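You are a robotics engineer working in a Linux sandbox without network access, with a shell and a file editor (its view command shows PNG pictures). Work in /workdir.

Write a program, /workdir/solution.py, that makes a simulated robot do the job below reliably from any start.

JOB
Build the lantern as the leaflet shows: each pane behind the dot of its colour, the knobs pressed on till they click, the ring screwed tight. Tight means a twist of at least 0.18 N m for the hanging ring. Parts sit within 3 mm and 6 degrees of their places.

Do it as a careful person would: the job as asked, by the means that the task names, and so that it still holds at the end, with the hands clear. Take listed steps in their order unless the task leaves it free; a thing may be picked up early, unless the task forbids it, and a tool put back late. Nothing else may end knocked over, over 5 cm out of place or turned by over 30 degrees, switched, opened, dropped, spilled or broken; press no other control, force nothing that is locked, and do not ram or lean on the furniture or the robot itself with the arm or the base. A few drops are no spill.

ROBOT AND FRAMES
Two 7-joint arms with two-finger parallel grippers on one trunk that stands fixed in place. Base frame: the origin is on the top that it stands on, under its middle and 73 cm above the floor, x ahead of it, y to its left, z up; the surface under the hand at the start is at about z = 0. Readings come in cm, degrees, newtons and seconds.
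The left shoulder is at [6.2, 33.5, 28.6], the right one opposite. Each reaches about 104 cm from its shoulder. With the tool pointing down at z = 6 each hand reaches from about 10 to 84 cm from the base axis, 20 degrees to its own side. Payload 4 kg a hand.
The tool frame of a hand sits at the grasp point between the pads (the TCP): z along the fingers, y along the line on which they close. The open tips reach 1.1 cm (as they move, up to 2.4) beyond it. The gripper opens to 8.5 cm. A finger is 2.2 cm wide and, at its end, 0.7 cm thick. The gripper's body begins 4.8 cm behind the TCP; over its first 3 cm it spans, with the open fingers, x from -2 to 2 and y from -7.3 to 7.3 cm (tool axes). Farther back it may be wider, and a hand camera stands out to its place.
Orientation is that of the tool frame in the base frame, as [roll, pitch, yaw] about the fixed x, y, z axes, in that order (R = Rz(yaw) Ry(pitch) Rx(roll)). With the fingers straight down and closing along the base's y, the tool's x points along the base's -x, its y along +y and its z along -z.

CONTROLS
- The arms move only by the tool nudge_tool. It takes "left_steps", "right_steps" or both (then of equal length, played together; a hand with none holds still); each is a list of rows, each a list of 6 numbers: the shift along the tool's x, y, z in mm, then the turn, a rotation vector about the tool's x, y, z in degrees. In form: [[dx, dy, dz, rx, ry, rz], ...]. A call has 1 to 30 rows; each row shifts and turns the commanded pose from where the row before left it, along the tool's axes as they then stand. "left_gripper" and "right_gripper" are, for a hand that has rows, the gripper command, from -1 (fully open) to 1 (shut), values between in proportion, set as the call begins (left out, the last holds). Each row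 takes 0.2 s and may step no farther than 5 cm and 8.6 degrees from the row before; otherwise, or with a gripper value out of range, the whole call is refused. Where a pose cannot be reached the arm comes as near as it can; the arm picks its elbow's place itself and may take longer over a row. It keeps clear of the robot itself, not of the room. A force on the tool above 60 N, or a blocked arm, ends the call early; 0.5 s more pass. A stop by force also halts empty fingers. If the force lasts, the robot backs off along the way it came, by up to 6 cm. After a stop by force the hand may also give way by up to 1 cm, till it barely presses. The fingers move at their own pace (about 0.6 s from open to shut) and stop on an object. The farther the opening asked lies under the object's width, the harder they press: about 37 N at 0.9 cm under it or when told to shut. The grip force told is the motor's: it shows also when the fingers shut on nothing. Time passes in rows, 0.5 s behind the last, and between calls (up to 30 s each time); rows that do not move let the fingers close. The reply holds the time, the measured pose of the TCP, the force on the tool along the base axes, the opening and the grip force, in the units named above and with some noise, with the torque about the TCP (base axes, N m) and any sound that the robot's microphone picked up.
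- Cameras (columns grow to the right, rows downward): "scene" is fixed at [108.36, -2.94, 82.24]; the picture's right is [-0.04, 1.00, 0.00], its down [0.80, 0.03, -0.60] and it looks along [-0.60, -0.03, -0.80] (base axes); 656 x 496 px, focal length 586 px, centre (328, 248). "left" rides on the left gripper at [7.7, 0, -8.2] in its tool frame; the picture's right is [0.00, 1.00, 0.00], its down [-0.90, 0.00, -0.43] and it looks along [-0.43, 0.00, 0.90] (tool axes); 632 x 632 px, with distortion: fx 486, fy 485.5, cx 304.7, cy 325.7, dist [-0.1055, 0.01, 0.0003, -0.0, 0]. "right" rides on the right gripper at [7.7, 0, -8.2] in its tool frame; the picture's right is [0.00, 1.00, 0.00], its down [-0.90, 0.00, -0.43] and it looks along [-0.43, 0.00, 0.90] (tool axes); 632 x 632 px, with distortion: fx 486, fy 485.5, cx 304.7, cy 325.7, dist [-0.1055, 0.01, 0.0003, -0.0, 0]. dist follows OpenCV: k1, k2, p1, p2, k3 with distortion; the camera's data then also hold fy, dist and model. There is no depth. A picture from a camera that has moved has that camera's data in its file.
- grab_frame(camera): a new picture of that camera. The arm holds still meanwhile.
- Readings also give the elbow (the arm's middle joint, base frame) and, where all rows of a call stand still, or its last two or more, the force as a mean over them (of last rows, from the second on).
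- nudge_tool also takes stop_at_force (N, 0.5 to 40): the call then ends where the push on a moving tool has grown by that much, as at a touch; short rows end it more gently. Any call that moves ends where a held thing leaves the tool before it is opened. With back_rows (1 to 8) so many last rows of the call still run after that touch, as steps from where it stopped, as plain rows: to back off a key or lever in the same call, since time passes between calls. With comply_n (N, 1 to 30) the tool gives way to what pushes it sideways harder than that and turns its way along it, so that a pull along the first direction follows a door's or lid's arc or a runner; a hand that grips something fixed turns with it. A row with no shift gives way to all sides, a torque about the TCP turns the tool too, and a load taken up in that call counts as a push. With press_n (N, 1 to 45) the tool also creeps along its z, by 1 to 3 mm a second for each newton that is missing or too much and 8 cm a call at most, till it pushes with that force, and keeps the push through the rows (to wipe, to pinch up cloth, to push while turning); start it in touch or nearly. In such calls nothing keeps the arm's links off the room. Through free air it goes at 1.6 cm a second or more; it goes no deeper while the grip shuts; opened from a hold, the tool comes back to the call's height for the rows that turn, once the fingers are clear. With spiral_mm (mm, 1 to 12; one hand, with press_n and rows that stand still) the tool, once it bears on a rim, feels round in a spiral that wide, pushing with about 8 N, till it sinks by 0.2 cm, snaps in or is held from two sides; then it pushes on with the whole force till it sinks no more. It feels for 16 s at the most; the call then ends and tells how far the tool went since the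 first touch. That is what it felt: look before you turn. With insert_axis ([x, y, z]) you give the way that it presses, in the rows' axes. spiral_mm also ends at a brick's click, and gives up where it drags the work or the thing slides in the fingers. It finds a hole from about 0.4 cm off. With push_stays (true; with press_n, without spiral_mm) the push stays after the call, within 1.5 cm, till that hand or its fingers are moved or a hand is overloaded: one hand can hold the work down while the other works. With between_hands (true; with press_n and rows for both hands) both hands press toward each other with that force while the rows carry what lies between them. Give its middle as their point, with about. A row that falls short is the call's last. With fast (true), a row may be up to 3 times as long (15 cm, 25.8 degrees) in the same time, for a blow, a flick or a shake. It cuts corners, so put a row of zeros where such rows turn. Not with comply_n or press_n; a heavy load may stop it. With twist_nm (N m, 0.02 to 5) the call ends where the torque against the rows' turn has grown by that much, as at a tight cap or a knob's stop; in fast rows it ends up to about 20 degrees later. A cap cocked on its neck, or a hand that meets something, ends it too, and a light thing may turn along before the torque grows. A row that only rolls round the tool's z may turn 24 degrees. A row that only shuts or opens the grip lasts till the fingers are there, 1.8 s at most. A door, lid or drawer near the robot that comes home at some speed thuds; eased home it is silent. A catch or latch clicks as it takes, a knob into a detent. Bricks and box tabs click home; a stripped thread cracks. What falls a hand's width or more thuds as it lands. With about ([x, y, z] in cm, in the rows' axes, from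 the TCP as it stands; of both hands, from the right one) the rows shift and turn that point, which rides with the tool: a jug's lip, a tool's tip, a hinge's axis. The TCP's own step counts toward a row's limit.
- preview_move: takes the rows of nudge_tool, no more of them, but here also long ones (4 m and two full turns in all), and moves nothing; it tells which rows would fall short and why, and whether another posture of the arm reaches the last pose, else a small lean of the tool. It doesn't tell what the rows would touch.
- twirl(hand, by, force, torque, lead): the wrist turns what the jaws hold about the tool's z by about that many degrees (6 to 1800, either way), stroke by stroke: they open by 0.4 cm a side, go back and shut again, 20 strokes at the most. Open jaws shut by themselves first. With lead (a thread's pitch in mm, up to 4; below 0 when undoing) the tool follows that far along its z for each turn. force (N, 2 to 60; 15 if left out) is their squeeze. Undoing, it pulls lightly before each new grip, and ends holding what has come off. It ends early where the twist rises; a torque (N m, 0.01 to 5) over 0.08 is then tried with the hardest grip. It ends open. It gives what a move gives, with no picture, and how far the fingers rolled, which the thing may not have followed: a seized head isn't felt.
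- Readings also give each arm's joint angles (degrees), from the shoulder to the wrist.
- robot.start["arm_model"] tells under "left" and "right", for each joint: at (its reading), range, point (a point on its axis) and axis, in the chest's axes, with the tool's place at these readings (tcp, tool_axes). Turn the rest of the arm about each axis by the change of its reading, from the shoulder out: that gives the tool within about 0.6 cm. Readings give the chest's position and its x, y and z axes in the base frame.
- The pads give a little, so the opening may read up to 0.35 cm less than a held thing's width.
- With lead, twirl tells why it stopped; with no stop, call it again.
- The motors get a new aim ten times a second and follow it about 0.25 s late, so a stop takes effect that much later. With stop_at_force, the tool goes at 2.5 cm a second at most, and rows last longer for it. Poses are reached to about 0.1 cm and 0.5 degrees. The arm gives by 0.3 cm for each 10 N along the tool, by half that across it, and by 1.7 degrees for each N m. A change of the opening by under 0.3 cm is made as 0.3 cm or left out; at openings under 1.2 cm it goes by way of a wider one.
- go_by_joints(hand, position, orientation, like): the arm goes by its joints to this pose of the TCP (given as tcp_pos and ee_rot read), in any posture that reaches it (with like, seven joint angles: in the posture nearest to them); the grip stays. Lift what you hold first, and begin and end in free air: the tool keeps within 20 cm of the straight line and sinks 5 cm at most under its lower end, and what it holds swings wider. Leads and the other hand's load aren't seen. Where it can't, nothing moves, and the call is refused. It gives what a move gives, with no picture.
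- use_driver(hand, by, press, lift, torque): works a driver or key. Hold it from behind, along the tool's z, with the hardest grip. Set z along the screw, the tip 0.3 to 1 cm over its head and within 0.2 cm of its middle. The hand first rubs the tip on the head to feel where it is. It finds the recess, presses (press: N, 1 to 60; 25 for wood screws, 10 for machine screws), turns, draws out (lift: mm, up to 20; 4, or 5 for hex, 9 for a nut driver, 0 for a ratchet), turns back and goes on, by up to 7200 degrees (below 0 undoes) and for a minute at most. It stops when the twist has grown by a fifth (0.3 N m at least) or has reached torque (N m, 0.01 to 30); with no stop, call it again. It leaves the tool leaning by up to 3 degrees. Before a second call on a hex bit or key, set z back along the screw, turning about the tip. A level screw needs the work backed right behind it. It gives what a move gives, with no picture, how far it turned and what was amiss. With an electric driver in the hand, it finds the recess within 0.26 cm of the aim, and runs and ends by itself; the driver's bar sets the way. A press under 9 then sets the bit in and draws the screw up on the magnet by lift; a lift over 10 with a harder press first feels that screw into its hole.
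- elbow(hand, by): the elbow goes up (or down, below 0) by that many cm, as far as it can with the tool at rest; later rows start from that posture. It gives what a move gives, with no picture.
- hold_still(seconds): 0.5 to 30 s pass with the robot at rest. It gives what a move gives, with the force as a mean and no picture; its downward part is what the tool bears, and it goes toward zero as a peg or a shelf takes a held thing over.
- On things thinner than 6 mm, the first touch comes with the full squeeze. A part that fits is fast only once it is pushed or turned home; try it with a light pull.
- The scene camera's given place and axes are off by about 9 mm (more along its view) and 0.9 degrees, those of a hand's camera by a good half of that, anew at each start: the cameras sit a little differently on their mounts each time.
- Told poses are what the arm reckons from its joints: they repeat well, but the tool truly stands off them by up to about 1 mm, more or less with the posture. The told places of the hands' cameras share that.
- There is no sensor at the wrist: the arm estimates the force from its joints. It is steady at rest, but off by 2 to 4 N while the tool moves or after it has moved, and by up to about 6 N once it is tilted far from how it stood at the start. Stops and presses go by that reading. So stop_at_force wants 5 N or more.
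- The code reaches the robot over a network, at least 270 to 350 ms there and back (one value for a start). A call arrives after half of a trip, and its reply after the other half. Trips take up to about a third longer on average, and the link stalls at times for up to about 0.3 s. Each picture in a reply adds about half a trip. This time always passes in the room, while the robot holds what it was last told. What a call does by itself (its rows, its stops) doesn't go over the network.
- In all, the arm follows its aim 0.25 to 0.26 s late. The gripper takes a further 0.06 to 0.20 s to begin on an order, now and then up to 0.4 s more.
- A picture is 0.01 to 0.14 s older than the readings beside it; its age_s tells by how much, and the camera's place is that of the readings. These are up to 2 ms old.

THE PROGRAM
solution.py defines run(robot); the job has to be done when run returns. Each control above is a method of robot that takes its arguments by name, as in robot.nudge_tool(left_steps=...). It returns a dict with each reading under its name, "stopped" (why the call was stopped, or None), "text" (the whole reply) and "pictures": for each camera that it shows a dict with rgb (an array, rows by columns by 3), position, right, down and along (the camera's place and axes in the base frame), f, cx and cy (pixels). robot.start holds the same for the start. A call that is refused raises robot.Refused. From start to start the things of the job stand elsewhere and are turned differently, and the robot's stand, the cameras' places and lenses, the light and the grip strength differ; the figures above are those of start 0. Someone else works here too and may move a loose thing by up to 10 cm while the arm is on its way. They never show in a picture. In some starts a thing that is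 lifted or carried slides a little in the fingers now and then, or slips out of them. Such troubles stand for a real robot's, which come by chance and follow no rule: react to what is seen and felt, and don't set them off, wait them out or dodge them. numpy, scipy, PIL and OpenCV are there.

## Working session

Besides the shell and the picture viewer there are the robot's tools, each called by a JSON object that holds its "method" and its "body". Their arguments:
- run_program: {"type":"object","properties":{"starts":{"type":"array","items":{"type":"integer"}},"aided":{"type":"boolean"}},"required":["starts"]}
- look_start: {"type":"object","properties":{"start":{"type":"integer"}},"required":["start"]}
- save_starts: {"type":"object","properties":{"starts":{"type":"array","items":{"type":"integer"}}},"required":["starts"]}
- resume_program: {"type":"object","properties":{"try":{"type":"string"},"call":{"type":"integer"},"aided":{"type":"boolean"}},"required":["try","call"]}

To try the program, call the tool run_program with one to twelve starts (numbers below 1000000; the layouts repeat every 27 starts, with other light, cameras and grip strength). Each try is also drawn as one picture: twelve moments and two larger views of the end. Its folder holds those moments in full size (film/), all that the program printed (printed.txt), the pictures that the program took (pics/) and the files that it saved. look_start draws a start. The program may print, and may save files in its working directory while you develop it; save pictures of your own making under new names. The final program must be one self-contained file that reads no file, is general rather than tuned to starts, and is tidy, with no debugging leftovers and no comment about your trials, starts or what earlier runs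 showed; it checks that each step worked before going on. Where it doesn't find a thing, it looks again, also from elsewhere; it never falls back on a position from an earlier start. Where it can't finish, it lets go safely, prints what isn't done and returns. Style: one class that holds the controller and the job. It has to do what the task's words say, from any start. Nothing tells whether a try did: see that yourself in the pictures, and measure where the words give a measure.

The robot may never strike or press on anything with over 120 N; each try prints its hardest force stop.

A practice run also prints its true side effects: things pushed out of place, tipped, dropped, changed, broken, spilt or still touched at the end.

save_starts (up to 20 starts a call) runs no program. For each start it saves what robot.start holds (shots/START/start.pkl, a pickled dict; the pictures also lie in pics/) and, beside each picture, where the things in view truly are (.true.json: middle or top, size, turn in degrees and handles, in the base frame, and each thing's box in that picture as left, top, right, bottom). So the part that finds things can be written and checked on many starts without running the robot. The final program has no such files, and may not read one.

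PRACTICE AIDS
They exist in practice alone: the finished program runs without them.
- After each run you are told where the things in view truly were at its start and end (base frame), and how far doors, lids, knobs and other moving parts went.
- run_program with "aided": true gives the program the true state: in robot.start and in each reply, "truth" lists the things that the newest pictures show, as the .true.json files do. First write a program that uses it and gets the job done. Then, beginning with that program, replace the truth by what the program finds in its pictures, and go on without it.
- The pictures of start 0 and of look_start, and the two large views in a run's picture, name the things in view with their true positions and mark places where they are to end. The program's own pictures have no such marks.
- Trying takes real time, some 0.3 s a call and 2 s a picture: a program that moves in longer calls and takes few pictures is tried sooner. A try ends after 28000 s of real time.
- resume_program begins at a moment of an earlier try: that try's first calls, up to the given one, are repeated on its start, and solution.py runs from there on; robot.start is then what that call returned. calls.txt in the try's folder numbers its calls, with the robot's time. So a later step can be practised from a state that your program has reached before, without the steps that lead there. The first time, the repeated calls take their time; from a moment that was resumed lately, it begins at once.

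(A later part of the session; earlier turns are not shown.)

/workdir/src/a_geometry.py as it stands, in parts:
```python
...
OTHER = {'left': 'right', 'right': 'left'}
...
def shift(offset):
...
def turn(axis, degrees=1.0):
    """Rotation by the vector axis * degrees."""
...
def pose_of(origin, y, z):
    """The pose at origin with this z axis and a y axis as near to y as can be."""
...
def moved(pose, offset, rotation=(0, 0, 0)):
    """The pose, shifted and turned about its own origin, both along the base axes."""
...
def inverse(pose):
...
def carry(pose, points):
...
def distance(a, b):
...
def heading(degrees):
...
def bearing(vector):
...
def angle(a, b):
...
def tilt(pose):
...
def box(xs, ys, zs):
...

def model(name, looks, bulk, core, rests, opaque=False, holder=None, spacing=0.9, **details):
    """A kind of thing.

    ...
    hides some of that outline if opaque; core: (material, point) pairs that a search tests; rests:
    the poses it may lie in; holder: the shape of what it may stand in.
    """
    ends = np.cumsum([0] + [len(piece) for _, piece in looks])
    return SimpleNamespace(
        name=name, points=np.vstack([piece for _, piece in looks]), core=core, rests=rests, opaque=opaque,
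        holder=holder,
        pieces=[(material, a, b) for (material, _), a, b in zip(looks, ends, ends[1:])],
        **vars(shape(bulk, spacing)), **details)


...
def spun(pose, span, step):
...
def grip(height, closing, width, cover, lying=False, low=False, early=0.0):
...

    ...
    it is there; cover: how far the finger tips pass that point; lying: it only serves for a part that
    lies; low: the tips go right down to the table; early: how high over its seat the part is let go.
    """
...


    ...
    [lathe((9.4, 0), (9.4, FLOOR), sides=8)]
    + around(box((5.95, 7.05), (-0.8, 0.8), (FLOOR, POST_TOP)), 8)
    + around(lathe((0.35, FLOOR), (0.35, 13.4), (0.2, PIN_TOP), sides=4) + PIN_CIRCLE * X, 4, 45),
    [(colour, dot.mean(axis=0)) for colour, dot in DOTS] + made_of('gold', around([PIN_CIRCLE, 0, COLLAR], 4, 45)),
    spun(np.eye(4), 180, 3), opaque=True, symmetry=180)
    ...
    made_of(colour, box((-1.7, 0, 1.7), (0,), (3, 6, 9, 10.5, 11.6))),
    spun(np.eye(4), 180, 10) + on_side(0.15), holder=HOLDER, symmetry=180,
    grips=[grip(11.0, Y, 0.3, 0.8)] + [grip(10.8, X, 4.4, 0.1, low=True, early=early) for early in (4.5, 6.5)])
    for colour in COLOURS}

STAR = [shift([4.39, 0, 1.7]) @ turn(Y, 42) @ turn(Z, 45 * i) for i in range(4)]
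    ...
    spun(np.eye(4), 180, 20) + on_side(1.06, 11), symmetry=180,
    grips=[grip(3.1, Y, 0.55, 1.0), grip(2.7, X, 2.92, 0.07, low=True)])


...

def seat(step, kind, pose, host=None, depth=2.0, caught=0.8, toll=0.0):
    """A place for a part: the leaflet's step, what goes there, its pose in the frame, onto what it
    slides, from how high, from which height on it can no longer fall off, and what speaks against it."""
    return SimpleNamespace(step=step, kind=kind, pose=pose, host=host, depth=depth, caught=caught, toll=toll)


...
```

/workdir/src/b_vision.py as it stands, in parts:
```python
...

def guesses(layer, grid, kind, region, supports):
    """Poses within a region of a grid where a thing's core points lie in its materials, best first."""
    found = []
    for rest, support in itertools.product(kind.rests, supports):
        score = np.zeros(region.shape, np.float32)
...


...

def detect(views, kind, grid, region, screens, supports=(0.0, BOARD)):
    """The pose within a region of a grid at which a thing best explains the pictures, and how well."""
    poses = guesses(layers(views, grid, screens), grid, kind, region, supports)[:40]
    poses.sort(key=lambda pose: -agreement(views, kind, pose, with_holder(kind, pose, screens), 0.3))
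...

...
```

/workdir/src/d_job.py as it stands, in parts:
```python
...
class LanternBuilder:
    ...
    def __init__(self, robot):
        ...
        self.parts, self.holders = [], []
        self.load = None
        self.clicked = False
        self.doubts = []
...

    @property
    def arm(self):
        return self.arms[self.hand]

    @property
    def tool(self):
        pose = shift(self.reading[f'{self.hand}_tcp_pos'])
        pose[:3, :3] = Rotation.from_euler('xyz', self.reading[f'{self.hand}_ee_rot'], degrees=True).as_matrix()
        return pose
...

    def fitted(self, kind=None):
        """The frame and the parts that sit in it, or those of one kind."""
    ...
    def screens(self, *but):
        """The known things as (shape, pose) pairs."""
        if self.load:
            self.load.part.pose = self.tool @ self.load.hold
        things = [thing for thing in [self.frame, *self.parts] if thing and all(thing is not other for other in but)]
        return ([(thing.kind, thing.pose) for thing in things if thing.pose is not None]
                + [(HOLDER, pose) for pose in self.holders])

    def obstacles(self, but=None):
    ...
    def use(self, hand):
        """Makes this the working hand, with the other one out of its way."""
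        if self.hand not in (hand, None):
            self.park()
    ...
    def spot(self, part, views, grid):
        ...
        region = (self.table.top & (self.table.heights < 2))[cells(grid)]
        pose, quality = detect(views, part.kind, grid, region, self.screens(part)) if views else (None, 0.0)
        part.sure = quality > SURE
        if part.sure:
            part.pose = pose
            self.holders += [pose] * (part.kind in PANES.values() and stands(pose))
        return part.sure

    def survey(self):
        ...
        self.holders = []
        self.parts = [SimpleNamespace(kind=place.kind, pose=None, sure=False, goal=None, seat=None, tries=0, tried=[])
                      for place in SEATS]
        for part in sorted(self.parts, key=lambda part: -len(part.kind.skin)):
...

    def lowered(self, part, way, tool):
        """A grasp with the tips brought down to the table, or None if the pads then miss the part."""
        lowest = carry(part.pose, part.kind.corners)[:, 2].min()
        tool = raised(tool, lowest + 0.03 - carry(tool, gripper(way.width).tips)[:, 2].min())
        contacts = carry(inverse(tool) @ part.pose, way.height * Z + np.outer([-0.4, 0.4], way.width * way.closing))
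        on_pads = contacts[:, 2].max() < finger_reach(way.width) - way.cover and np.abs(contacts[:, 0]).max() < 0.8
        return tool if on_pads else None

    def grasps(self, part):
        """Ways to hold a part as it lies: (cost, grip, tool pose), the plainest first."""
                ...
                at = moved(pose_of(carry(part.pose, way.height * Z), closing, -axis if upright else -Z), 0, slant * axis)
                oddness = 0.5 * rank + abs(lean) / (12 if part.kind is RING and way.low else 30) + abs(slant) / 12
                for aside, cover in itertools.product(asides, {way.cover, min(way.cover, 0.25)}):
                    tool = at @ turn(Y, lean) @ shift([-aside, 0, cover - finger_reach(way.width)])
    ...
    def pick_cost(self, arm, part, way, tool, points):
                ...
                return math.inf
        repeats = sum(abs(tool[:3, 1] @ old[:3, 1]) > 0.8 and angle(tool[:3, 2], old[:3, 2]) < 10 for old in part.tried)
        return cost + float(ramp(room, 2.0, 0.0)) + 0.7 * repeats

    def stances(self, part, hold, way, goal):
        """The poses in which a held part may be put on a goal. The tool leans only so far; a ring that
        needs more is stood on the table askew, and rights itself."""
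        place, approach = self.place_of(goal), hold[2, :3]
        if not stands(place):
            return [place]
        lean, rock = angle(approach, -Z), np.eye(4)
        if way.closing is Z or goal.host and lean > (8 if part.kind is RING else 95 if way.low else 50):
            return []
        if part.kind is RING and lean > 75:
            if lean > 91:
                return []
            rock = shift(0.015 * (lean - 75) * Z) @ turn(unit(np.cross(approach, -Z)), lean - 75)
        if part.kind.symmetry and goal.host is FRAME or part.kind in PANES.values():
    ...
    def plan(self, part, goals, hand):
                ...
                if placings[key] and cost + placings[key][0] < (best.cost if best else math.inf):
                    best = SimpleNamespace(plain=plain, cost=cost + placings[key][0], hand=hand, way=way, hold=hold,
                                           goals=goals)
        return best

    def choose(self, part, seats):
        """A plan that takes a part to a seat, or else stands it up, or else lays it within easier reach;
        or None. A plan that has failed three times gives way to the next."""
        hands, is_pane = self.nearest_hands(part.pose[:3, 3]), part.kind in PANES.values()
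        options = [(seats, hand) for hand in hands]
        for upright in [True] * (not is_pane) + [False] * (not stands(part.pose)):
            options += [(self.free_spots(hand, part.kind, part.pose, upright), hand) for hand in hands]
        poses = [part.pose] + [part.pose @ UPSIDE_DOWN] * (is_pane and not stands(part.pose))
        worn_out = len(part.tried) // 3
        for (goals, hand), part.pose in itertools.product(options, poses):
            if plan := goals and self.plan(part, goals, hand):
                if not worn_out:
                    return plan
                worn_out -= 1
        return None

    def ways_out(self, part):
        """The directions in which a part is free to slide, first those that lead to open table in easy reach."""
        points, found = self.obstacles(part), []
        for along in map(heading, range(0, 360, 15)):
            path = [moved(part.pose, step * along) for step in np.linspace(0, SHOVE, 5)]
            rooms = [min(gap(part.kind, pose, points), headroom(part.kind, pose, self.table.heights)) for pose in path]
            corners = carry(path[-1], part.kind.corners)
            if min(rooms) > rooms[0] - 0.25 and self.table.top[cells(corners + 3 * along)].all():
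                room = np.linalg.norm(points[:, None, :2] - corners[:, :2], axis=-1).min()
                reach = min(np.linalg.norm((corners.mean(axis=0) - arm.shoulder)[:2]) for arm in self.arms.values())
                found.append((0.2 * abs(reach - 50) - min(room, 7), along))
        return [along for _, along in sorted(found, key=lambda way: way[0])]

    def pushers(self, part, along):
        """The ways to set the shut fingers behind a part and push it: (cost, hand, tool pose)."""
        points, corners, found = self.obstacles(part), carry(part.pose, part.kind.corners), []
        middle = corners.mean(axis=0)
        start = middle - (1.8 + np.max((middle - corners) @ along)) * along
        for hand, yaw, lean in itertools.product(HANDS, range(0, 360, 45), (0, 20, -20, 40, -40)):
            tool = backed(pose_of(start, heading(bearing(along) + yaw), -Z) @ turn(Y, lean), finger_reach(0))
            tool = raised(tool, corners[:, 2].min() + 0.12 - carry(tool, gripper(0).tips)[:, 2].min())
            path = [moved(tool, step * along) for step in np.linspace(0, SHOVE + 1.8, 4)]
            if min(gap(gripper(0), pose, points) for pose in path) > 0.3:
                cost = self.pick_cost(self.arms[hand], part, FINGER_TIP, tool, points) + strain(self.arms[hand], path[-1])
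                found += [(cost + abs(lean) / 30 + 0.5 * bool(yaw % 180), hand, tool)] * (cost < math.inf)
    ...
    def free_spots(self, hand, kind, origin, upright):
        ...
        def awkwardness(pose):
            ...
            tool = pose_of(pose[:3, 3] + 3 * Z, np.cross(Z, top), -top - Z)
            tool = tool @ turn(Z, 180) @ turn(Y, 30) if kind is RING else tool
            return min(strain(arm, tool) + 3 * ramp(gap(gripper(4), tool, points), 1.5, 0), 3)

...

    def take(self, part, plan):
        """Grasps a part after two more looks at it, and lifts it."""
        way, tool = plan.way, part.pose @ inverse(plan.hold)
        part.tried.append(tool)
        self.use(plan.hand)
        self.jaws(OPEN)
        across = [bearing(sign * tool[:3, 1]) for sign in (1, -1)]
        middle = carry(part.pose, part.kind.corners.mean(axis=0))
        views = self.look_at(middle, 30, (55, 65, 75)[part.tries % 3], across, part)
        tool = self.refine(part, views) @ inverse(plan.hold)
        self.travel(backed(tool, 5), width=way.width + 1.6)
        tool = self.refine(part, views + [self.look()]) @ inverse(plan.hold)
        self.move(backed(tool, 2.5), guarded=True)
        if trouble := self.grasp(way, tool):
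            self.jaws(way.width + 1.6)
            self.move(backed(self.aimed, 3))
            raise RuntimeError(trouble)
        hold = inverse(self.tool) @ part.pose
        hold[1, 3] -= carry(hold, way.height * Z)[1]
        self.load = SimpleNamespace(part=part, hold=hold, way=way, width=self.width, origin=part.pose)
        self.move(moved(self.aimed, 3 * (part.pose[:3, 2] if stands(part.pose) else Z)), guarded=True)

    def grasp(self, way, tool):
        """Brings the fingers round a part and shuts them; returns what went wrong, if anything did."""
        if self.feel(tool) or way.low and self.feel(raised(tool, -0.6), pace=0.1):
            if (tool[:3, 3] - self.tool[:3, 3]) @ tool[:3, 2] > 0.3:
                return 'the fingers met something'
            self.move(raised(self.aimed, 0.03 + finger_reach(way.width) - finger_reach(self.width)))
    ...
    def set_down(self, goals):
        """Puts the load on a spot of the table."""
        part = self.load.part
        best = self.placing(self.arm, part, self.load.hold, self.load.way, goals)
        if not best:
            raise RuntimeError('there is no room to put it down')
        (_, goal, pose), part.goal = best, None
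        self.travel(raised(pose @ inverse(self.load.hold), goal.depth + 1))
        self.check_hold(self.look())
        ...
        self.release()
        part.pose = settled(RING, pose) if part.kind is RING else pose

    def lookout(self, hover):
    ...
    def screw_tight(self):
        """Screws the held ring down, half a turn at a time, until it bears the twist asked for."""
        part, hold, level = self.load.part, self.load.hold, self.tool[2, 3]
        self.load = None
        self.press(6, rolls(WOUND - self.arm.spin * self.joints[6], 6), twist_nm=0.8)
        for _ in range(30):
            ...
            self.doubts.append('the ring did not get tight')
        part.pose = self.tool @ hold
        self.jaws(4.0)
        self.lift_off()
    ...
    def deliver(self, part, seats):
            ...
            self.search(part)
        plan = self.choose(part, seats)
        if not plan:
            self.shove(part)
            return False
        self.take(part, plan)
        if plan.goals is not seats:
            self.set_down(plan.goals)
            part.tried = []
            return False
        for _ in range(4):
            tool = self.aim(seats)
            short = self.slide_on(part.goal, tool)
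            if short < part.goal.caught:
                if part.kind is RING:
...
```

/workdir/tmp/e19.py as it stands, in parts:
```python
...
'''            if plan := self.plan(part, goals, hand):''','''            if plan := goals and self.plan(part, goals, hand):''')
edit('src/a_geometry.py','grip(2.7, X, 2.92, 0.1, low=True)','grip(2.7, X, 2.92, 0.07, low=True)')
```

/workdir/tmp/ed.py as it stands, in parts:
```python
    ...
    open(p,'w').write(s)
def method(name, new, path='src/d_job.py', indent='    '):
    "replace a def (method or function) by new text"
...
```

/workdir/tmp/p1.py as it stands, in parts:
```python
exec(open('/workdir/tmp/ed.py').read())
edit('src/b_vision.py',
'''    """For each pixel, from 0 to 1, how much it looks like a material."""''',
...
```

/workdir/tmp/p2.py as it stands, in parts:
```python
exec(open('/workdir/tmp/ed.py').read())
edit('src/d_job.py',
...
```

View /workdir/tmp/s.png

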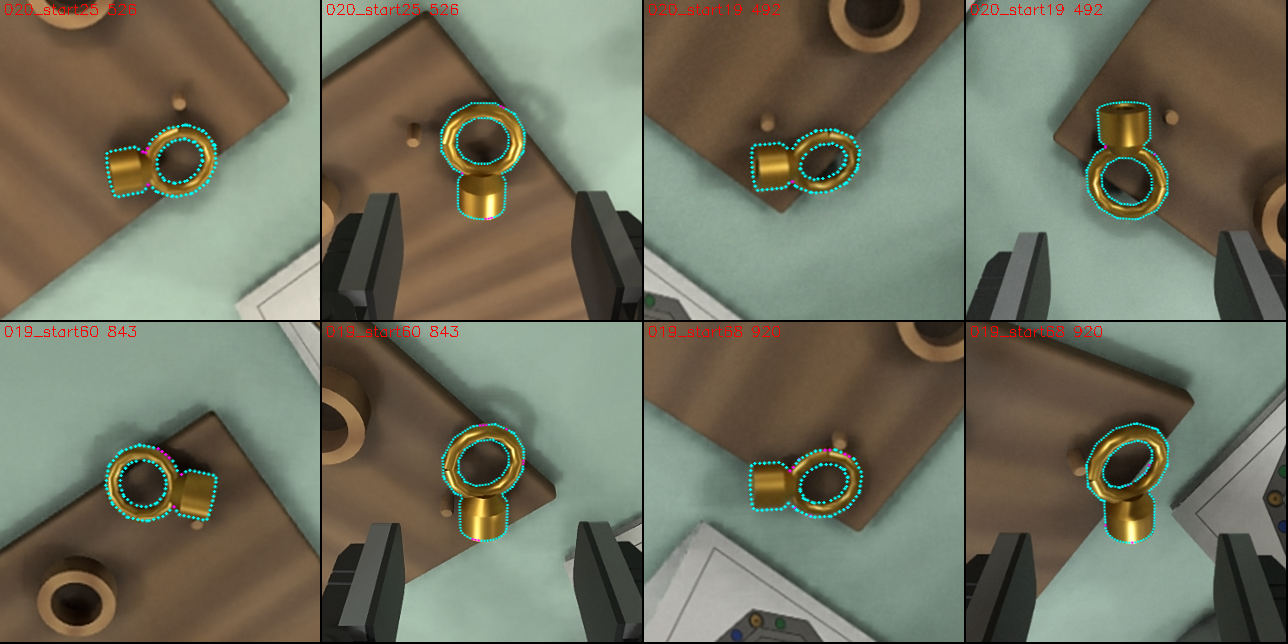

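```bash
cd /workdir; cat > tmp/e30.py <<'E'
exec(open('/workdir/tmp/ed.py').read())
edit('src/a_geometry.py',
'''def model(name, looks, bulk, core, rests, opaque=False, holder=None, spacing=0.9, **details):''',
'''def model(name, looks, bulk, core, rests, falls=(), opaque=False, holder=None, spacing=0.9, **details):''',
'''    the poses it may lie in; holder: the shape of what it may stand in.
''','''    the poses it may lie in; falls: those it may end in when it drops among other things; holder: the
    shape of what it may stand in.
''',
'''core=core, rests=rests, opaque=opaque,
        holder=holder,
''','''core=core, rests=rests, falls=list(falls),
        opaque=opaque, holder=holder,
''',
'''lies; low: the tips go right down to the table; early''','''lies; low: the tips go down to the table, but no farther; early''',
'''    + around(box((5.95, 7.05), (-0.8, 0.8), (FLOOR, POST_TOP)), 8)
''','''    + around(box((5.95, 7.05), (-0.8, 0.8), (FLOOR, POST_TOP)), 8)
    + around(box((5.75, 6.5), (-2.2, 2.2), (FLOOR, FLOOR + 0.6)), 8, 22.5)
''',
'''    spun(np.eye(4), 180, 10) + on_side(0.15), holder=HOLDER, symmetry=180,
    grips=[grip(11.0, Y, 0.3, 0.8)] + [grip(10.8, X, 4.4, 0.1, low=True, early=early) for early in (4.5, 6.5)])
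''','''    spun(np.eye(4), 180, 10) + on_side(0.15),
    on_side(2.15) + [pose for slope in (-16, -40, -65) for pose in on_side(0.15, slope)], holder=HOLDER, symmetry=180,
    grips=[grip(11.0, Y, 0.3, 0.8)] + [grip(height, X, 4.4, 0.5, low=True) for height in (6, 3.5, 1.2)])
''',
'''    grips=[grip(3.1, Y, 0.55, 1.0), grip(2.7, X, 2.92, 0.07, low=True)])
''','''    grips=[grip(3.1, Y, 0.55, 1.0), grip(0.1, None, 1.76, 0.65, lying=True), grip(2.7, X, 2.92, 0.6, low=True)])
PASSED_ON = [RING, *PANES.values()]
''',
'''def seat(step, kind, pose, host=None, depth=2.0, caught=0.8, toll=0.0):
    """A place for a part: the leaflet's step, what goes there, its pose in the frame, onto what it
    slides, from how high, from which height on it can no longer fall off, and what speaks against it."""
    return SimpleNamespace(step=step, kind=kind, pose=pose, host=host, depth=depth, caught=caught, toll=toll)
''','''def seat(step, kind, pose, host=None, depth=2.0, caught=0.8, toll=0.0, onward=None):
    """A place for a part: the leaflet's step, what goes there, its pose in the frame, onto what it
    slides, from how high, from which height on it can no longer fall off, and what speaks against it.
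    A place in the air has onward: how the part is to sit in the hand that takes it over there."""
    return SimpleNamespace(step=step, kind=kind, pose=pose, host=host, depth=depth, caught=caught, toll=toll,
                           onward=onward)
''')
edit('src/b_vision.py',
'''def guesses(layer, grid, kind, region, supports):''','''def guesses(layer, grid, kind, region, supports, fallen=False):''',
'''itertools.product(kind.rests, supports)''','''itertools.product(kind.rests + kind.falls * fallen, supports)''',
'''def detect(views, kind, grid, region, screens, supports=(0.0, BOARD)):''','''def detect(views, kind, grid, region, screens, fallen):''',
'''grid, kind, region, supports)[:40]''','''grid, kind, region, (0.0, BOARD), fallen)[:40]''')
J='src/d_job.py'
edit(J,
'''        self.load = None
        self.clicked = False''','''        self.loads = {}
        self.clicked = False''',
'''    @property
    def tool(self):
        pose = shift(self.reading[f'{self.hand}_tcp_pos'])
        pose[:3, :3] = Rotation.from_euler('xyz', self.reading[f'{self.hand}_ee_rot'], degrees=True).as_matrix()
        return pose
''','''    @property
    def tool(self):
        return self.tool_of(self.hand)

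    @property
    def load(self):
        return self.loads.get(self.hand)
''',
'''    def fitted(self, kind=None):''','''    def tool_of(self, hand):
        pose = shift(self.reading[f'{hand}_tcp_pos'])
        pose[:3, :3] = Rotation.from_euler('xyz', self.reading[f'{hand}_ee_rot'], degrees=True).as_matrix()
        return pose

    def fitted(self, kind=None):''',
'''        """The known things as (shape, pose) pairs."""
        if self.load:
            self.load.part.pose = self.tool @ self.load.hold
''','''        """The known things as (shape, pose) pairs, among them the other hand while it holds something."""
        for hand, load in self.loads.items():
            load.part.pose = self.tool_of(hand) @ load.hold
''',
'''                + [(HOLDER, pose) for pose in self.holders])''','''                + [(HOLDER, pose) for pose in self.holders]
                + [(gripper(load.width), self.tool_of(hand)) for hand, load in self.loads.items() if hand != self.hand])''',
'''        """Makes this the working hand, with the other one out of its way."""
        if self.hand not in (hand, None):''','''        """Makes this the working hand. The other one goes out of its way, unless it holds something."""
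        if self.hand not in (hand, None) and not self.load:''',
'''        pose, quality = detect(views, part.kind, grid, region, self.screens(part)) if views else (None, 0.0)
        part.sure = quality > SURE
        if part.sure:
            part.pose = pose
            self.holders += [pose] * (part.kind in PANES.values() and stands(pose))
''','''        fallen = part.tries > 0
        pose, quality = detect(views, part.kind, grid, region, self.screens(part), fallen) if views else (None, 0.0)
        part.sure = quality > SURE
        if part.sure:
            part.pose = pose
            self.holders += [pose] * (part.kind.holder is HOLDER and tilt(pose) < 5 and pose[2, 3] < BOARD + 0.4)
''',
'''                oddness = 0.5 * rank + abs(lean) / (12 if part.kind is RING and way.low else 30) + abs(slant) / 12
''','''                oddness = 0.5 * rank + abs(lean) / (12 if way.low else 30) + abs(slant) / 12
''',
'''itertools.product(asides, {way.cover, min(way.cover, 0.25)})''','''itertools.product(asides, {way.cover} if way.low else {way.cover, 0.25})''',
'''        repeats = sum(abs(tool[:3, 1] @ old[:3, 1]) > 0.8 and angle(tool[:3, 2], old[:3, 2]) < 10 for old in part.tried)
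        return cost + float(ramp(room, 2.0, 0.0)) + 0.7 * repeats
''','''        for old_way, old in part.tried:
            if old_way is way and abs(tool[:3, 1] @ old[:3, 1]) > 0.8:
                cost += 1.0 + 0.7 * (angle(tool[:3, 2], old[:3, 2]) < 10)
        return cost + float(ramp(room, 2.0, 0.0))
''',
'''            tool = tool @ turn(Z, 180) @ turn(Y, 30) if kind is RING else tool
''','')
method('lowered','''
    def lowered(self, part, way, tool):
        """A grasp with the tips kept above the table, or None if the pads then miss the part."""
        lowest = carry(part.pose, part.kind.corners)[:, 2].min()
        tool = raised(tool, max(0.0, lowest + 0.03 - carry(tool, gripper(way.width).tips)[:, 2].min()))
        contacts = carry(inverse(tool) @ part.pose, way.height * Z + np.outer([-0.4, 0.4], way.width * way.closing))
        on_pads = contacts[:, 2].max() < finger_reach(way.width) - 0.08 and np.abs(contacts[:, 0]).max() < 0.8
        return tool if on_pads else None
''')
method('stances','''
    def stances(self, part, hold, way, goal):
        """The poses in which a held part may be put on a goal. The tool leans only so far, and leaves the
        top free for a hand that is to take over."""
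        place, lean = self.place_of(goal), angle(hold[2, :3], -Z)
        if not stands(place):
            return [place] * (goal.onward is None or lean > 81)
        if way.closing is Z or goal.host and lean > (8 if part.kind is RING else 50):
            return []
        if part.kind.symmetry and goal.host is FRAME or part.kind in PANES.values():
            return [place @ turn(Z, yaw) for yaw in range(0, 360, part.kind.symmetry)]
        return [place @ turn(Z, yaw - bearing(hold[1, :3])) for yaw in np.arange(0, 360, 22.5)]
''')
method('choose','''
    def choose(self, part, seats):
        """A plan that takes a part to a seat, or else to the other hand or onto its foot, or else lays it
        within easier reach; or None. A plan that has failed three times gives way to the next."""
        hands, kind, lies = self.nearest_hands(part.pose[:3, 3]), part.kind, not stands(part.pose)
        options = [(seats, hand) for hand in hands]
        if lies and kind in PASSED_ON:
            options += [(self.meetings(hand, part), hand) for hand in hands]
        elif kind not in PANES.values():
            options += [(self.free_spots(hand, kind, part.pose, True), hand) for hand in hands]
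        if lies:
            options += [(self.free_spots(hand, kind, part.pose, False), hand) for hand in hands]
        poses = [part.pose] + [part.pose @ UPSIDE_DOWN] * (lies and kind in PANES.values())
        worn_out = len(part.tried) // 3
        for goals, hand in options:
            plans = [plan for part.pose in poses if (plan := goals and self.plan(part, goals, hand))]
            if plans and not worn_out:
                return min(plans, key=lambda plan: plan.cost)
            worn_out -= bool(plans)
        return None

    def meetings(self, giver, part):
        """Goals in free air, best low over bare table, where a hand can hold a part out to the other one."""
        taker, way, points = self.arms[OTHER[giver]], part.kind.grips[0], self.obstacles(part)
        grasp = shift([0, 0, finger_reach(way.width) - way.cover]) @ turn(Y, 180) @ shift(-way.height * Z)
        hand, goals = [(gripper(way.width + 1.6), np.eye(4))], []
        for x, y, z, yaw in itertools.product((35, 47, 59), (-14, 0, 14), (13, 22, 31), (60, 90, 120)):
            side, point = heading(yaw * np.sign(taker.shoulder[1])), np.array([x, y, z], float)
            pose = pose_of(point, Z, 1.1 * side + Z) @ shift(-way.height * Z)
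            giving = pose_of(pose[:3, 3], pose[:3, 0], -pose[:3, 1])
            toll, spin = min((strain(taker, pose @ turn(Z, spin) @ inverse(grasp)), spin) for spin in (0, 180))
            onward = grasp @ turn(Z, spin)
            tools = [backed(tool, length) for tool in (pose @ inverse(onward), giving) for length in (0, 8)]
            if toll < math.inf and self.is_clear(tools, hand, points, 2.5) and self.is_clear(
                    [pose], [(part.kind, np.eye(4))], points, 2.5):
                toll += strain(taker, backed(tools[0], 5)) + z / 30 + 0.4 * (not self.table.bare[cells(point)])
                ease = min(strain(self.arms[giver], giving @ turn(Z, roll)) for roll in (0, 180))
                goals += [(toll + ease, seat(None, part.kind, pose @ turn(Z, half), toll=toll, onward=onward @ turn(Z, half)))
                          for half in (0, 180)]
        return [goal for cost, goal in sorted(goals, key=lambda found: found[0])[:12] if cost < math.inf]
''')
edit(J,
'''                    best = SimpleNamespace(plain=plain, cost=cost + placings[key][0], hand=hand, way=way, hold=hold,
                                           goals=goals)''','''                    best = SimpleNamespace(plain=plain, cost=cost + placings[key][0], hand=hand, way=way, hold=hold,
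                                           goals=goals, pose=part.pose)''')
method('take','''
    def take(self, part, plan):
        """Grasps a part after two more looks at it, and lifts it."""
        part.pose, tool = plan.pose, plan.pose @ inverse(plan.hold)
        part.tried.append((plan.way, tool))
        self.use(plan.hand)
        self.jaws(OPEN)
        across = [bearing(sign * tool[:3, 1]) for sign in (1, -1)]
        middle = carry(part.pose, part.kind.corners.mean(axis=0))
        views = self.look_at(middle, 30, (55, 65, 75)[part.tries % 3], across, part)
        self.travel(backed(self.refine(part, views) @ inverse(plan.hold), 5), width=plan.way.width + 1.6)
        part.origin = self.refine(part, views + [self.look()])
        self.clasp(part, plan.way, part.pose, plan.hold)
        self.move(moved(self.aimed, 3 * (part.pose[:3, 2] if stands(part.pose) else Z)), guarded=True)

    def clasp(self, part, way, pose, hold):
        """Takes hold of a part at a pose, from close by."""
        tool = pose @ inverse(hold)
        self.move(backed(tool, 2.5), guarded=True)
        if trouble := self.grasp(way, tool):
            self.jaws(way.width + 1.6)
            self.move(backed(self.aimed, 3))
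            raise RuntimeError(trouble)
        hold = inverse(self.tool) @ pose
        hold[1, 3] -= carry(hold, way.height * Z)[1]
        self.loads[self.hand] = SimpleNamespace(part=part, hold=hold, way=way, width=self.width)
''')
method('release','''
    def release(self, retreat=3):
        """Opens the fingers a little and draws the hand back."""
        load = self.loads.pop(self.hand)
        load.part.pose = self.tool @ load.hold
        self.jaws(max(load.width + 0.7, 1.3))
        self.move(backed(self.aimed, retreat))

    def best_place(self, goals):
        """The goal that suits the load best, and the load's pose there."""
        best = self.placing(self.arm, self.load.part, self.load.hold, self.load.way, goals)
        if not best:
            raise RuntimeError('no place for it can be reached')
        return best[1:]

    def hand_over(self, goals):
        """Holds the load out in the air, where the other hand takes it by its top."""
        part, giver = self.load.part, self.hand
        goal, pose = self.best_place(goals)
        self.travel(pose @ inverse(self.load.hold))
        self.check_hold(self.look())
        way, pose = part.kind.grips[0], self.tool @ self.load.hold
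        self.use(OTHER[giver])
        self.travel(backed(pose @ inverse(goal.onward), 5), width=way.width + 1.6)
        seen, quality = fit([self.look()], part.kind, pose, (0.1, 0.1, 0.1, 1, 1, 1), self.screens(part), reach=0.5)
        self.clasp(part, way, seen if quality > 0.4 else pose, goal.onward)
        self.use(giver)
        self.release(8)
        self.use(OTHER[giver])
''')
edit(J,
'''        part = self.load.part
        best = self.placing(self.arm, part, self.load.hold, self.load.way, goals)
        if not best:
            raise RuntimeError('there is no room to put it down')
        (_, goal, pose), part.goal = best, None
''','''        part = self.load.part
        (goal, pose), part.goal = self.best_place(goals), None
''',
'''        part.pose = settled(RING, pose) if part.kind is RING else pose
''','''        part.pose = pose
''',
'''            best = self.placing(self.arm, part, self.load.hold, self.load.way, goals)
            if not best:
                raise RuntimeError('its seat cannot be reached')
            _, goal, pose = best
''','''            goal, pose = self.best_place(goals)
''',
'''        part, hold, level = self.load.part, self.load.hold, self.tool[2, 3]
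        self.load = None
''','''        load, level = self.loads.pop(self.hand), self.tool[2, 3]
''',
'''        part.pose = self.tool @ hold
        self.jaws(4.0)''','''        load.part.pose = self.tool @ load.hold
        self.jaws(4.0)''',
'''        plan = self.choose(part, seats)
        if not plan:
            self.shove(part)
            return False
        self.take(part, plan)
        if plan.goals is not seats:
            self.set_down(plan.goals)
            part.tried = []
            return False
        for _ in range(4):
            tool = self.aim(seats)
            short = self.slide_on(part.goal, tool)
''','''        plan = len(part.tried) < 6 and self.choose(part, seats)
        if not plan:
            self.shove(part)
            return False
        self.take(part, plan)
        if plan.goals[0].onward is not None:
            self.hand_over(plan.goals)
        elif plan.goals is not seats:
            self.set_down(plan.goals)
            part.tried = []
            return False
        for aside in (0, 0, 0.5, -0.5, 0.9, -0.9) if part.kind in PANES.values() else (0, 0, 0, 0):
            tool = self.aim(seats)
            if aside:
                tool = moved(tool, aside * self.place_of(part.goal)[:3, 0])
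                self.move(moved(self.aimed, (tool - self.aimed)[:3, 3] * [1, 1, 0]), guarded=True)
            short = self.slide_on(part.goal, tool)
''',
'''goal=None, seat=None, tries=0, tried=[])
                      for place in SEATS]''','''origin=None, goal=None, seat=None,
                                      tries=0, tried=[]) for place in SEATS]''')
method('let_go','''
    def refuges(self, part):
        """Where a held part may be put down: where it came from, in an empty holder or on a free spot."""
        kind, loose = part.kind, [other.pose for other in self.parts if other is not part and other.pose is not None]
        if kind.holder is HOLDER:
            upright = [seat(None, kind, pose, toll=0.3) for pose in self.holders
                       if all(distance(pose, other) > 2 for other in loose)]
        else:
            upright = self.free_spots(self.hand, kind, part.origin, True)
        lying = [] if stands(part.origin) else self.free_spots(self.hand, kind, part.origin, False)
        return [seat(None, kind, part.origin)] + upright + lying

    def lay_aside(self):
        """Lowers the load as it is held until it touches the table at a free spot."""
        part = self.load.part
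        for spot in self.free_spots(self.hand, part.kind, shift(part.pose[:3, 3]) @ turn(X, 90), False):
            tool = moved(self.aimed, (spot.pose - part.pose)[:3, 3] * [1, 1, 0])
            if strain(self.arm, tool) < math.inf:
                return self.travel(tool)

    def let_go(self):
        """Leaves the fingers empty: a part that is still in them is put back, or on a free spot."""
        for hand in list(self.loads):
            self.use(hand)
            part = self.load.part
            for _ in range(2):
                if self.holding():
                    self.attempt(part.kind.name, self.set_down, self.refuges(part))
            if self.holding():
                self.attempt(part.kind.name, self.lay_aside)
                self.feel(raised(self.aimed, -60), pace=1.0)
                part.sure, part.goal = False, None
                self.release()
            elif self.load:
                part.pose, part.sure = self.tool @ self.loads.pop(hand).hold, False
                if part.goal and np.linalg.norm((part.pose - self.place_of(part.goal))[:2, 3]) > 2.5:
                    part.goal = None
''')
E
python tmp/e30.py && grep -n "self.load =\|self.load,\|\.origin\|\.tried" src/d_job.py | cut -c1-170
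```

```text
462:        for old_way, old in part.tried:
542:        worn_out = len(part.tried) // 3
642:        part.tried.append((plan.way, tool))
649:        part.origin = self.refine(part, views + [self.look()])
676:        part.sure, part.tried = False, []
907:        plan = len(part.tried) < 6 and self.choose(part, seats)
916:            part.tried = []
949:            upright = self.free_spots(self.hand, kind, part.origin, True)
950:        lying = [] if stands(part.origin) else self.free_spots(self.hand, kind, part.origin, False)
951:        return [seat(None, kind, part.origin)] + upright + lying
```

```bash
cd /workdir; ls; wc -l src/*.py dev/*.py; cat dev/debug.py
```

```text
dev
pics
runs
shots
solution.py
src
start0
tmp
   335 src/a_geometry.py
   335 src/b_vision.py
   119 src/c_arm.py
  1021 src/d_job.py
    61 dev/base.py
    99 dev/debug.py
    12 dev/e1.py
    37 dev/e2.py
    37 dev/e3.py
    28 dev/e4.py
    22 dev/kin.py
    12 dev/knob_base.py
    12 dev/mk.py
     2 dev/x1.py
    53 dev/x2.py
    10 dev/x3.py
    27 dev/x4.py
  2222 total


# ================================================================ DEV ONLY
import pickle, time, traceback, base64, zlib
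KINDS = {k.name: k for k in [FRAME, CANDLESTICK, PAN, CANDLE, ROOF, KNOB, CROWN, HOOD, RING, *PANES.values()]}
def desc(T): return 'None' if T is None else f"({T[0,3]:.2f} {T[1,3]:.2f} {T[2,3]:.2f} tilt {tilt(T):.1f} yaw {bearing(T[:3,0]):.1f} ax {bearing(T[:3,2]):.0f})"
DBG = SimpleNamespace(n=0, depth=0, fits=[], views={}, b=None, t0=time.time(), quiet=0)
_print = print
LOGF = open('log.txt', 'w')
def say(*a): _print(f'[{DBG.n}]' + ' ' * DBG.depth, *a, flush=True, file=LOGF)
def print(*a):
    say('PRINT', *a)
    if 'Trace' in str(a[0]): _print(f'[{DBG.n}]', a[0][-600:])
    elif not QUIET or str(a[0]).startswith(('Not', 'All', 'FAILED')): _print(f'[{DBG.n}]', str(a[0])[:80])
QUIET = False
def pack_screens(ss): return [(s.name if hasattr(s, 'name') else None, p) for s, p in ss]
_fit = fit
def fit(views, kind, pose, slack, screens, hinge=None, reach=0.7):
    r = _fit(views, kind, pose, slack, screens, hinge, reach); axes = np.eye(3) if hinge is None else hinge[:3, :3]
    DBG.fits.append(dict(n=DBG.n, views=[(v.n, v.camera) for v in views], kind=kind.name, pose=pose, slack=slack, screens=pack_screens(screens), hinge=hinge, reach=reach, out=r[0], q=r[1]))
    if not DBG.quiet:
        o, a = difference(pose, r[0])
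        say(f'fit#{len(DBG.fits)-1} {kind.name} v{[v.n for v in views]} q {r[1]:.2f} d {(o @ axes).round(2)} {(a @ axes).round(1)} -> {desc(r[0])}')
    return r
class Spy:
    def __init__(s, robot): s.r = robot; s.start = robot.start; s.Refused = robot.Refused
    def __getattr__(s, k):
        def f(**a):
            try: r = getattr(s.r, k)(**a)
            except s.Refused as e: say('REFUSED', k, str(e)[:150]); raise
            DBG.n += 1
            b = DBG.b
            if k != 'grab_frame' and b.hand and (r['stopped'] or DBG.verbose):
                h = b.hand
                say(k, {x: y for x, y in a.items() if not x.endswith('steps') and x not in ('like', 'position', 'orientation')}, 't', r['time_s'], r[h + '_tcp_pos'], r[h + '_ee_rot'], 'F', r[h + '_ft_force'], 'T', r[h + '_wrist_torque'], 'w', r[h + '_grip_width'], (r['stopped'] or '').replace('the force on the tool changed by as much as was asked', 'FORCE').split('; the commanded pose now lies')[0][:250])
            if k != 'grab_frame':
                extra = [l for l in r['text'].split('\n') if l and not l.startswith(('time_s', 'left_', 'right_', 'chest', 'stopped', 'truth', 'left joints', 'right joints', 'hardest press', 'stops so far'))]
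                if extra: say('TEXT', ' | '.join(extra)[:400])
            return r
        return f
def _wrap(name, quiet=False):
    g = getattr(LanternBuilder, name)
    def f(self, *a, **k):
        tag = ' '.join(x.kind.name for x in a if hasattr(x, 'kind'))
        if name == 'install': checkpoint(self, tag)
        n0 = len(DBG.fits); t = time.process_time(); DBG.depth += 1; DBG.quiet += quiet
        try: r = g(self, *a, **k)
        finally: DBG.depth -= 1; DBG.quiet -= quiet
        x = ''
        if name in ('spot', 'sits'): x = f'{r} {desc(a[0].pose)} q {max([f["q"] for f in DBG.fits[n0:] if f["kind"] == a[0].kind.name], default=0):.2f}'
        if name == 'sits': x += f' views {len(a[1])} off {(a[0].pose - self.place_of(a[0].goal))[:3, 3].round(2)}'
        if name == 'twist_borne': x = f'{r:.2f}'
        if name == 'push_home': x = f'clicked {self.clicked}'
        if name == 'plan': x = r and f'cost {r.cost:.2f} {r.hand} h {r.way.height} hold {r.hold[:3, 3].round(2)} axis {r.hold[:3, 2].round(2)}'
        if name == 'calibrate': x = f'{self.hand} {np.round(np.concatenate(difference(np.eye(4), self.mounts[self.hand])), 2)} {desc(self.frame.pose)}'
        if name == 'sight_frame': x = f'{desc(r[0])} {r[1]:.2f}'
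        if name == 'slide_on': x = f'short {(self.tool[:3, 3] - a[1][:3, 3]).round(2)}'
        if name == 'set_down': x = ''
        if name == 'take': x = f'width {self.width} hold {self.load.hold[:3, 3].round(2)}'
        if name in ('track', 'check_hold'): x = r
        say(f'= {name} {tag} {x} [{time.process_time() - t:.1f}s cpu, sim {self.reading["time_s"]}, real {time.time() - DBG.t0:.0f}]')
        return r
    setattr(LanternBuilder, name, f)
for _n in ('spot', 'calibrate', 'find_frame'): _wrap(_n, True)
for _n in ('plan', 'take', 'slide_on', 'sits', 'install', 'set_down', 'search', 'let_go', 'find_lantern', 'survey', 'aim', 'twist_borne', 'push_home', 'screw_tight', 'shove'): _wrap(_n)
_look = LanternBuilder.look
def look(self, camera=None):
    v = _look(self, camera); v.n = DBG.n
    DBG.views[v.n] = {**{k: x for k, x in vars(v).items() if k not in ('rgb', 'maps', 'screens')}, 'tool': self.tool, 'width': self.width}
    return v
LanternBuilder.look = look
def state_of(b):
    def thing(p): return {**vars(p), 'kind': p.kind.name, **{k: next((i for i, s in enumerate(SEATS) if s is getattr(p, k, None)), None) for k in ('seat', 'goal')}}
    d = {k: v for k, v in vars(b).items() if k not in ('robot', 'reading', 'frame', 'parts', 'load', 'survey')}
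    return dict(d=d, frame=thing(b.frame), parts=[thing(p) for p in b.parts], n=DBG.n)
def restore(b, st):
    def thing(d): return SimpleNamespace(**{'tried': [], 'sure': True, **d, 'kind': KINDS[d['kind']], **{k: None if d[k] is None else SEATS[d[k]] for k in ('seat', 'goal')}})
    vars(b).update(st['d']); b.frame = thing(st['frame']); b.parts = [thing(p) for p in st['parts']]; b.load = None
    for a in b.arms.values(): a.columns = np.vstack([COLUMN + a.points[0] * [1, side, 0] for side in (1, -1)])
def checkpoint(b, tag):
    say('CHECKPOINT', tag)
    open(f'state_{DBG.n}.z', 'wb').write(zlib.compress(pickle.dumps(state_of(b))))
def run(robot):
    DBG.verbose = VERBOSE
    if STATE:
        st = pickle.loads(zlib.decompress(base64.b64decode(STATE)))
        b = LanternBuilder.__new__(LanternBuilder); b.robot, b.reading = Spy(robot), robot.start; restore(b, st); DBG.n = st['n']
        b.survey = lambda: None
    else:
        b = LanternBuilder(Spy(robot))
    DBG.b = b
    try:
        EXPERIMENT(b) if EXPERIMENT else b.run()
    except Exception:
        print(traceback.format_exc())
    finally:
        pickle.dump(dict(fits=DBG.fits, views=DBG.views, table=b.table), open('log.pkl', 'wb'))
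EXPERIMENT = None
np.set_printoptions(suppress=True)
```

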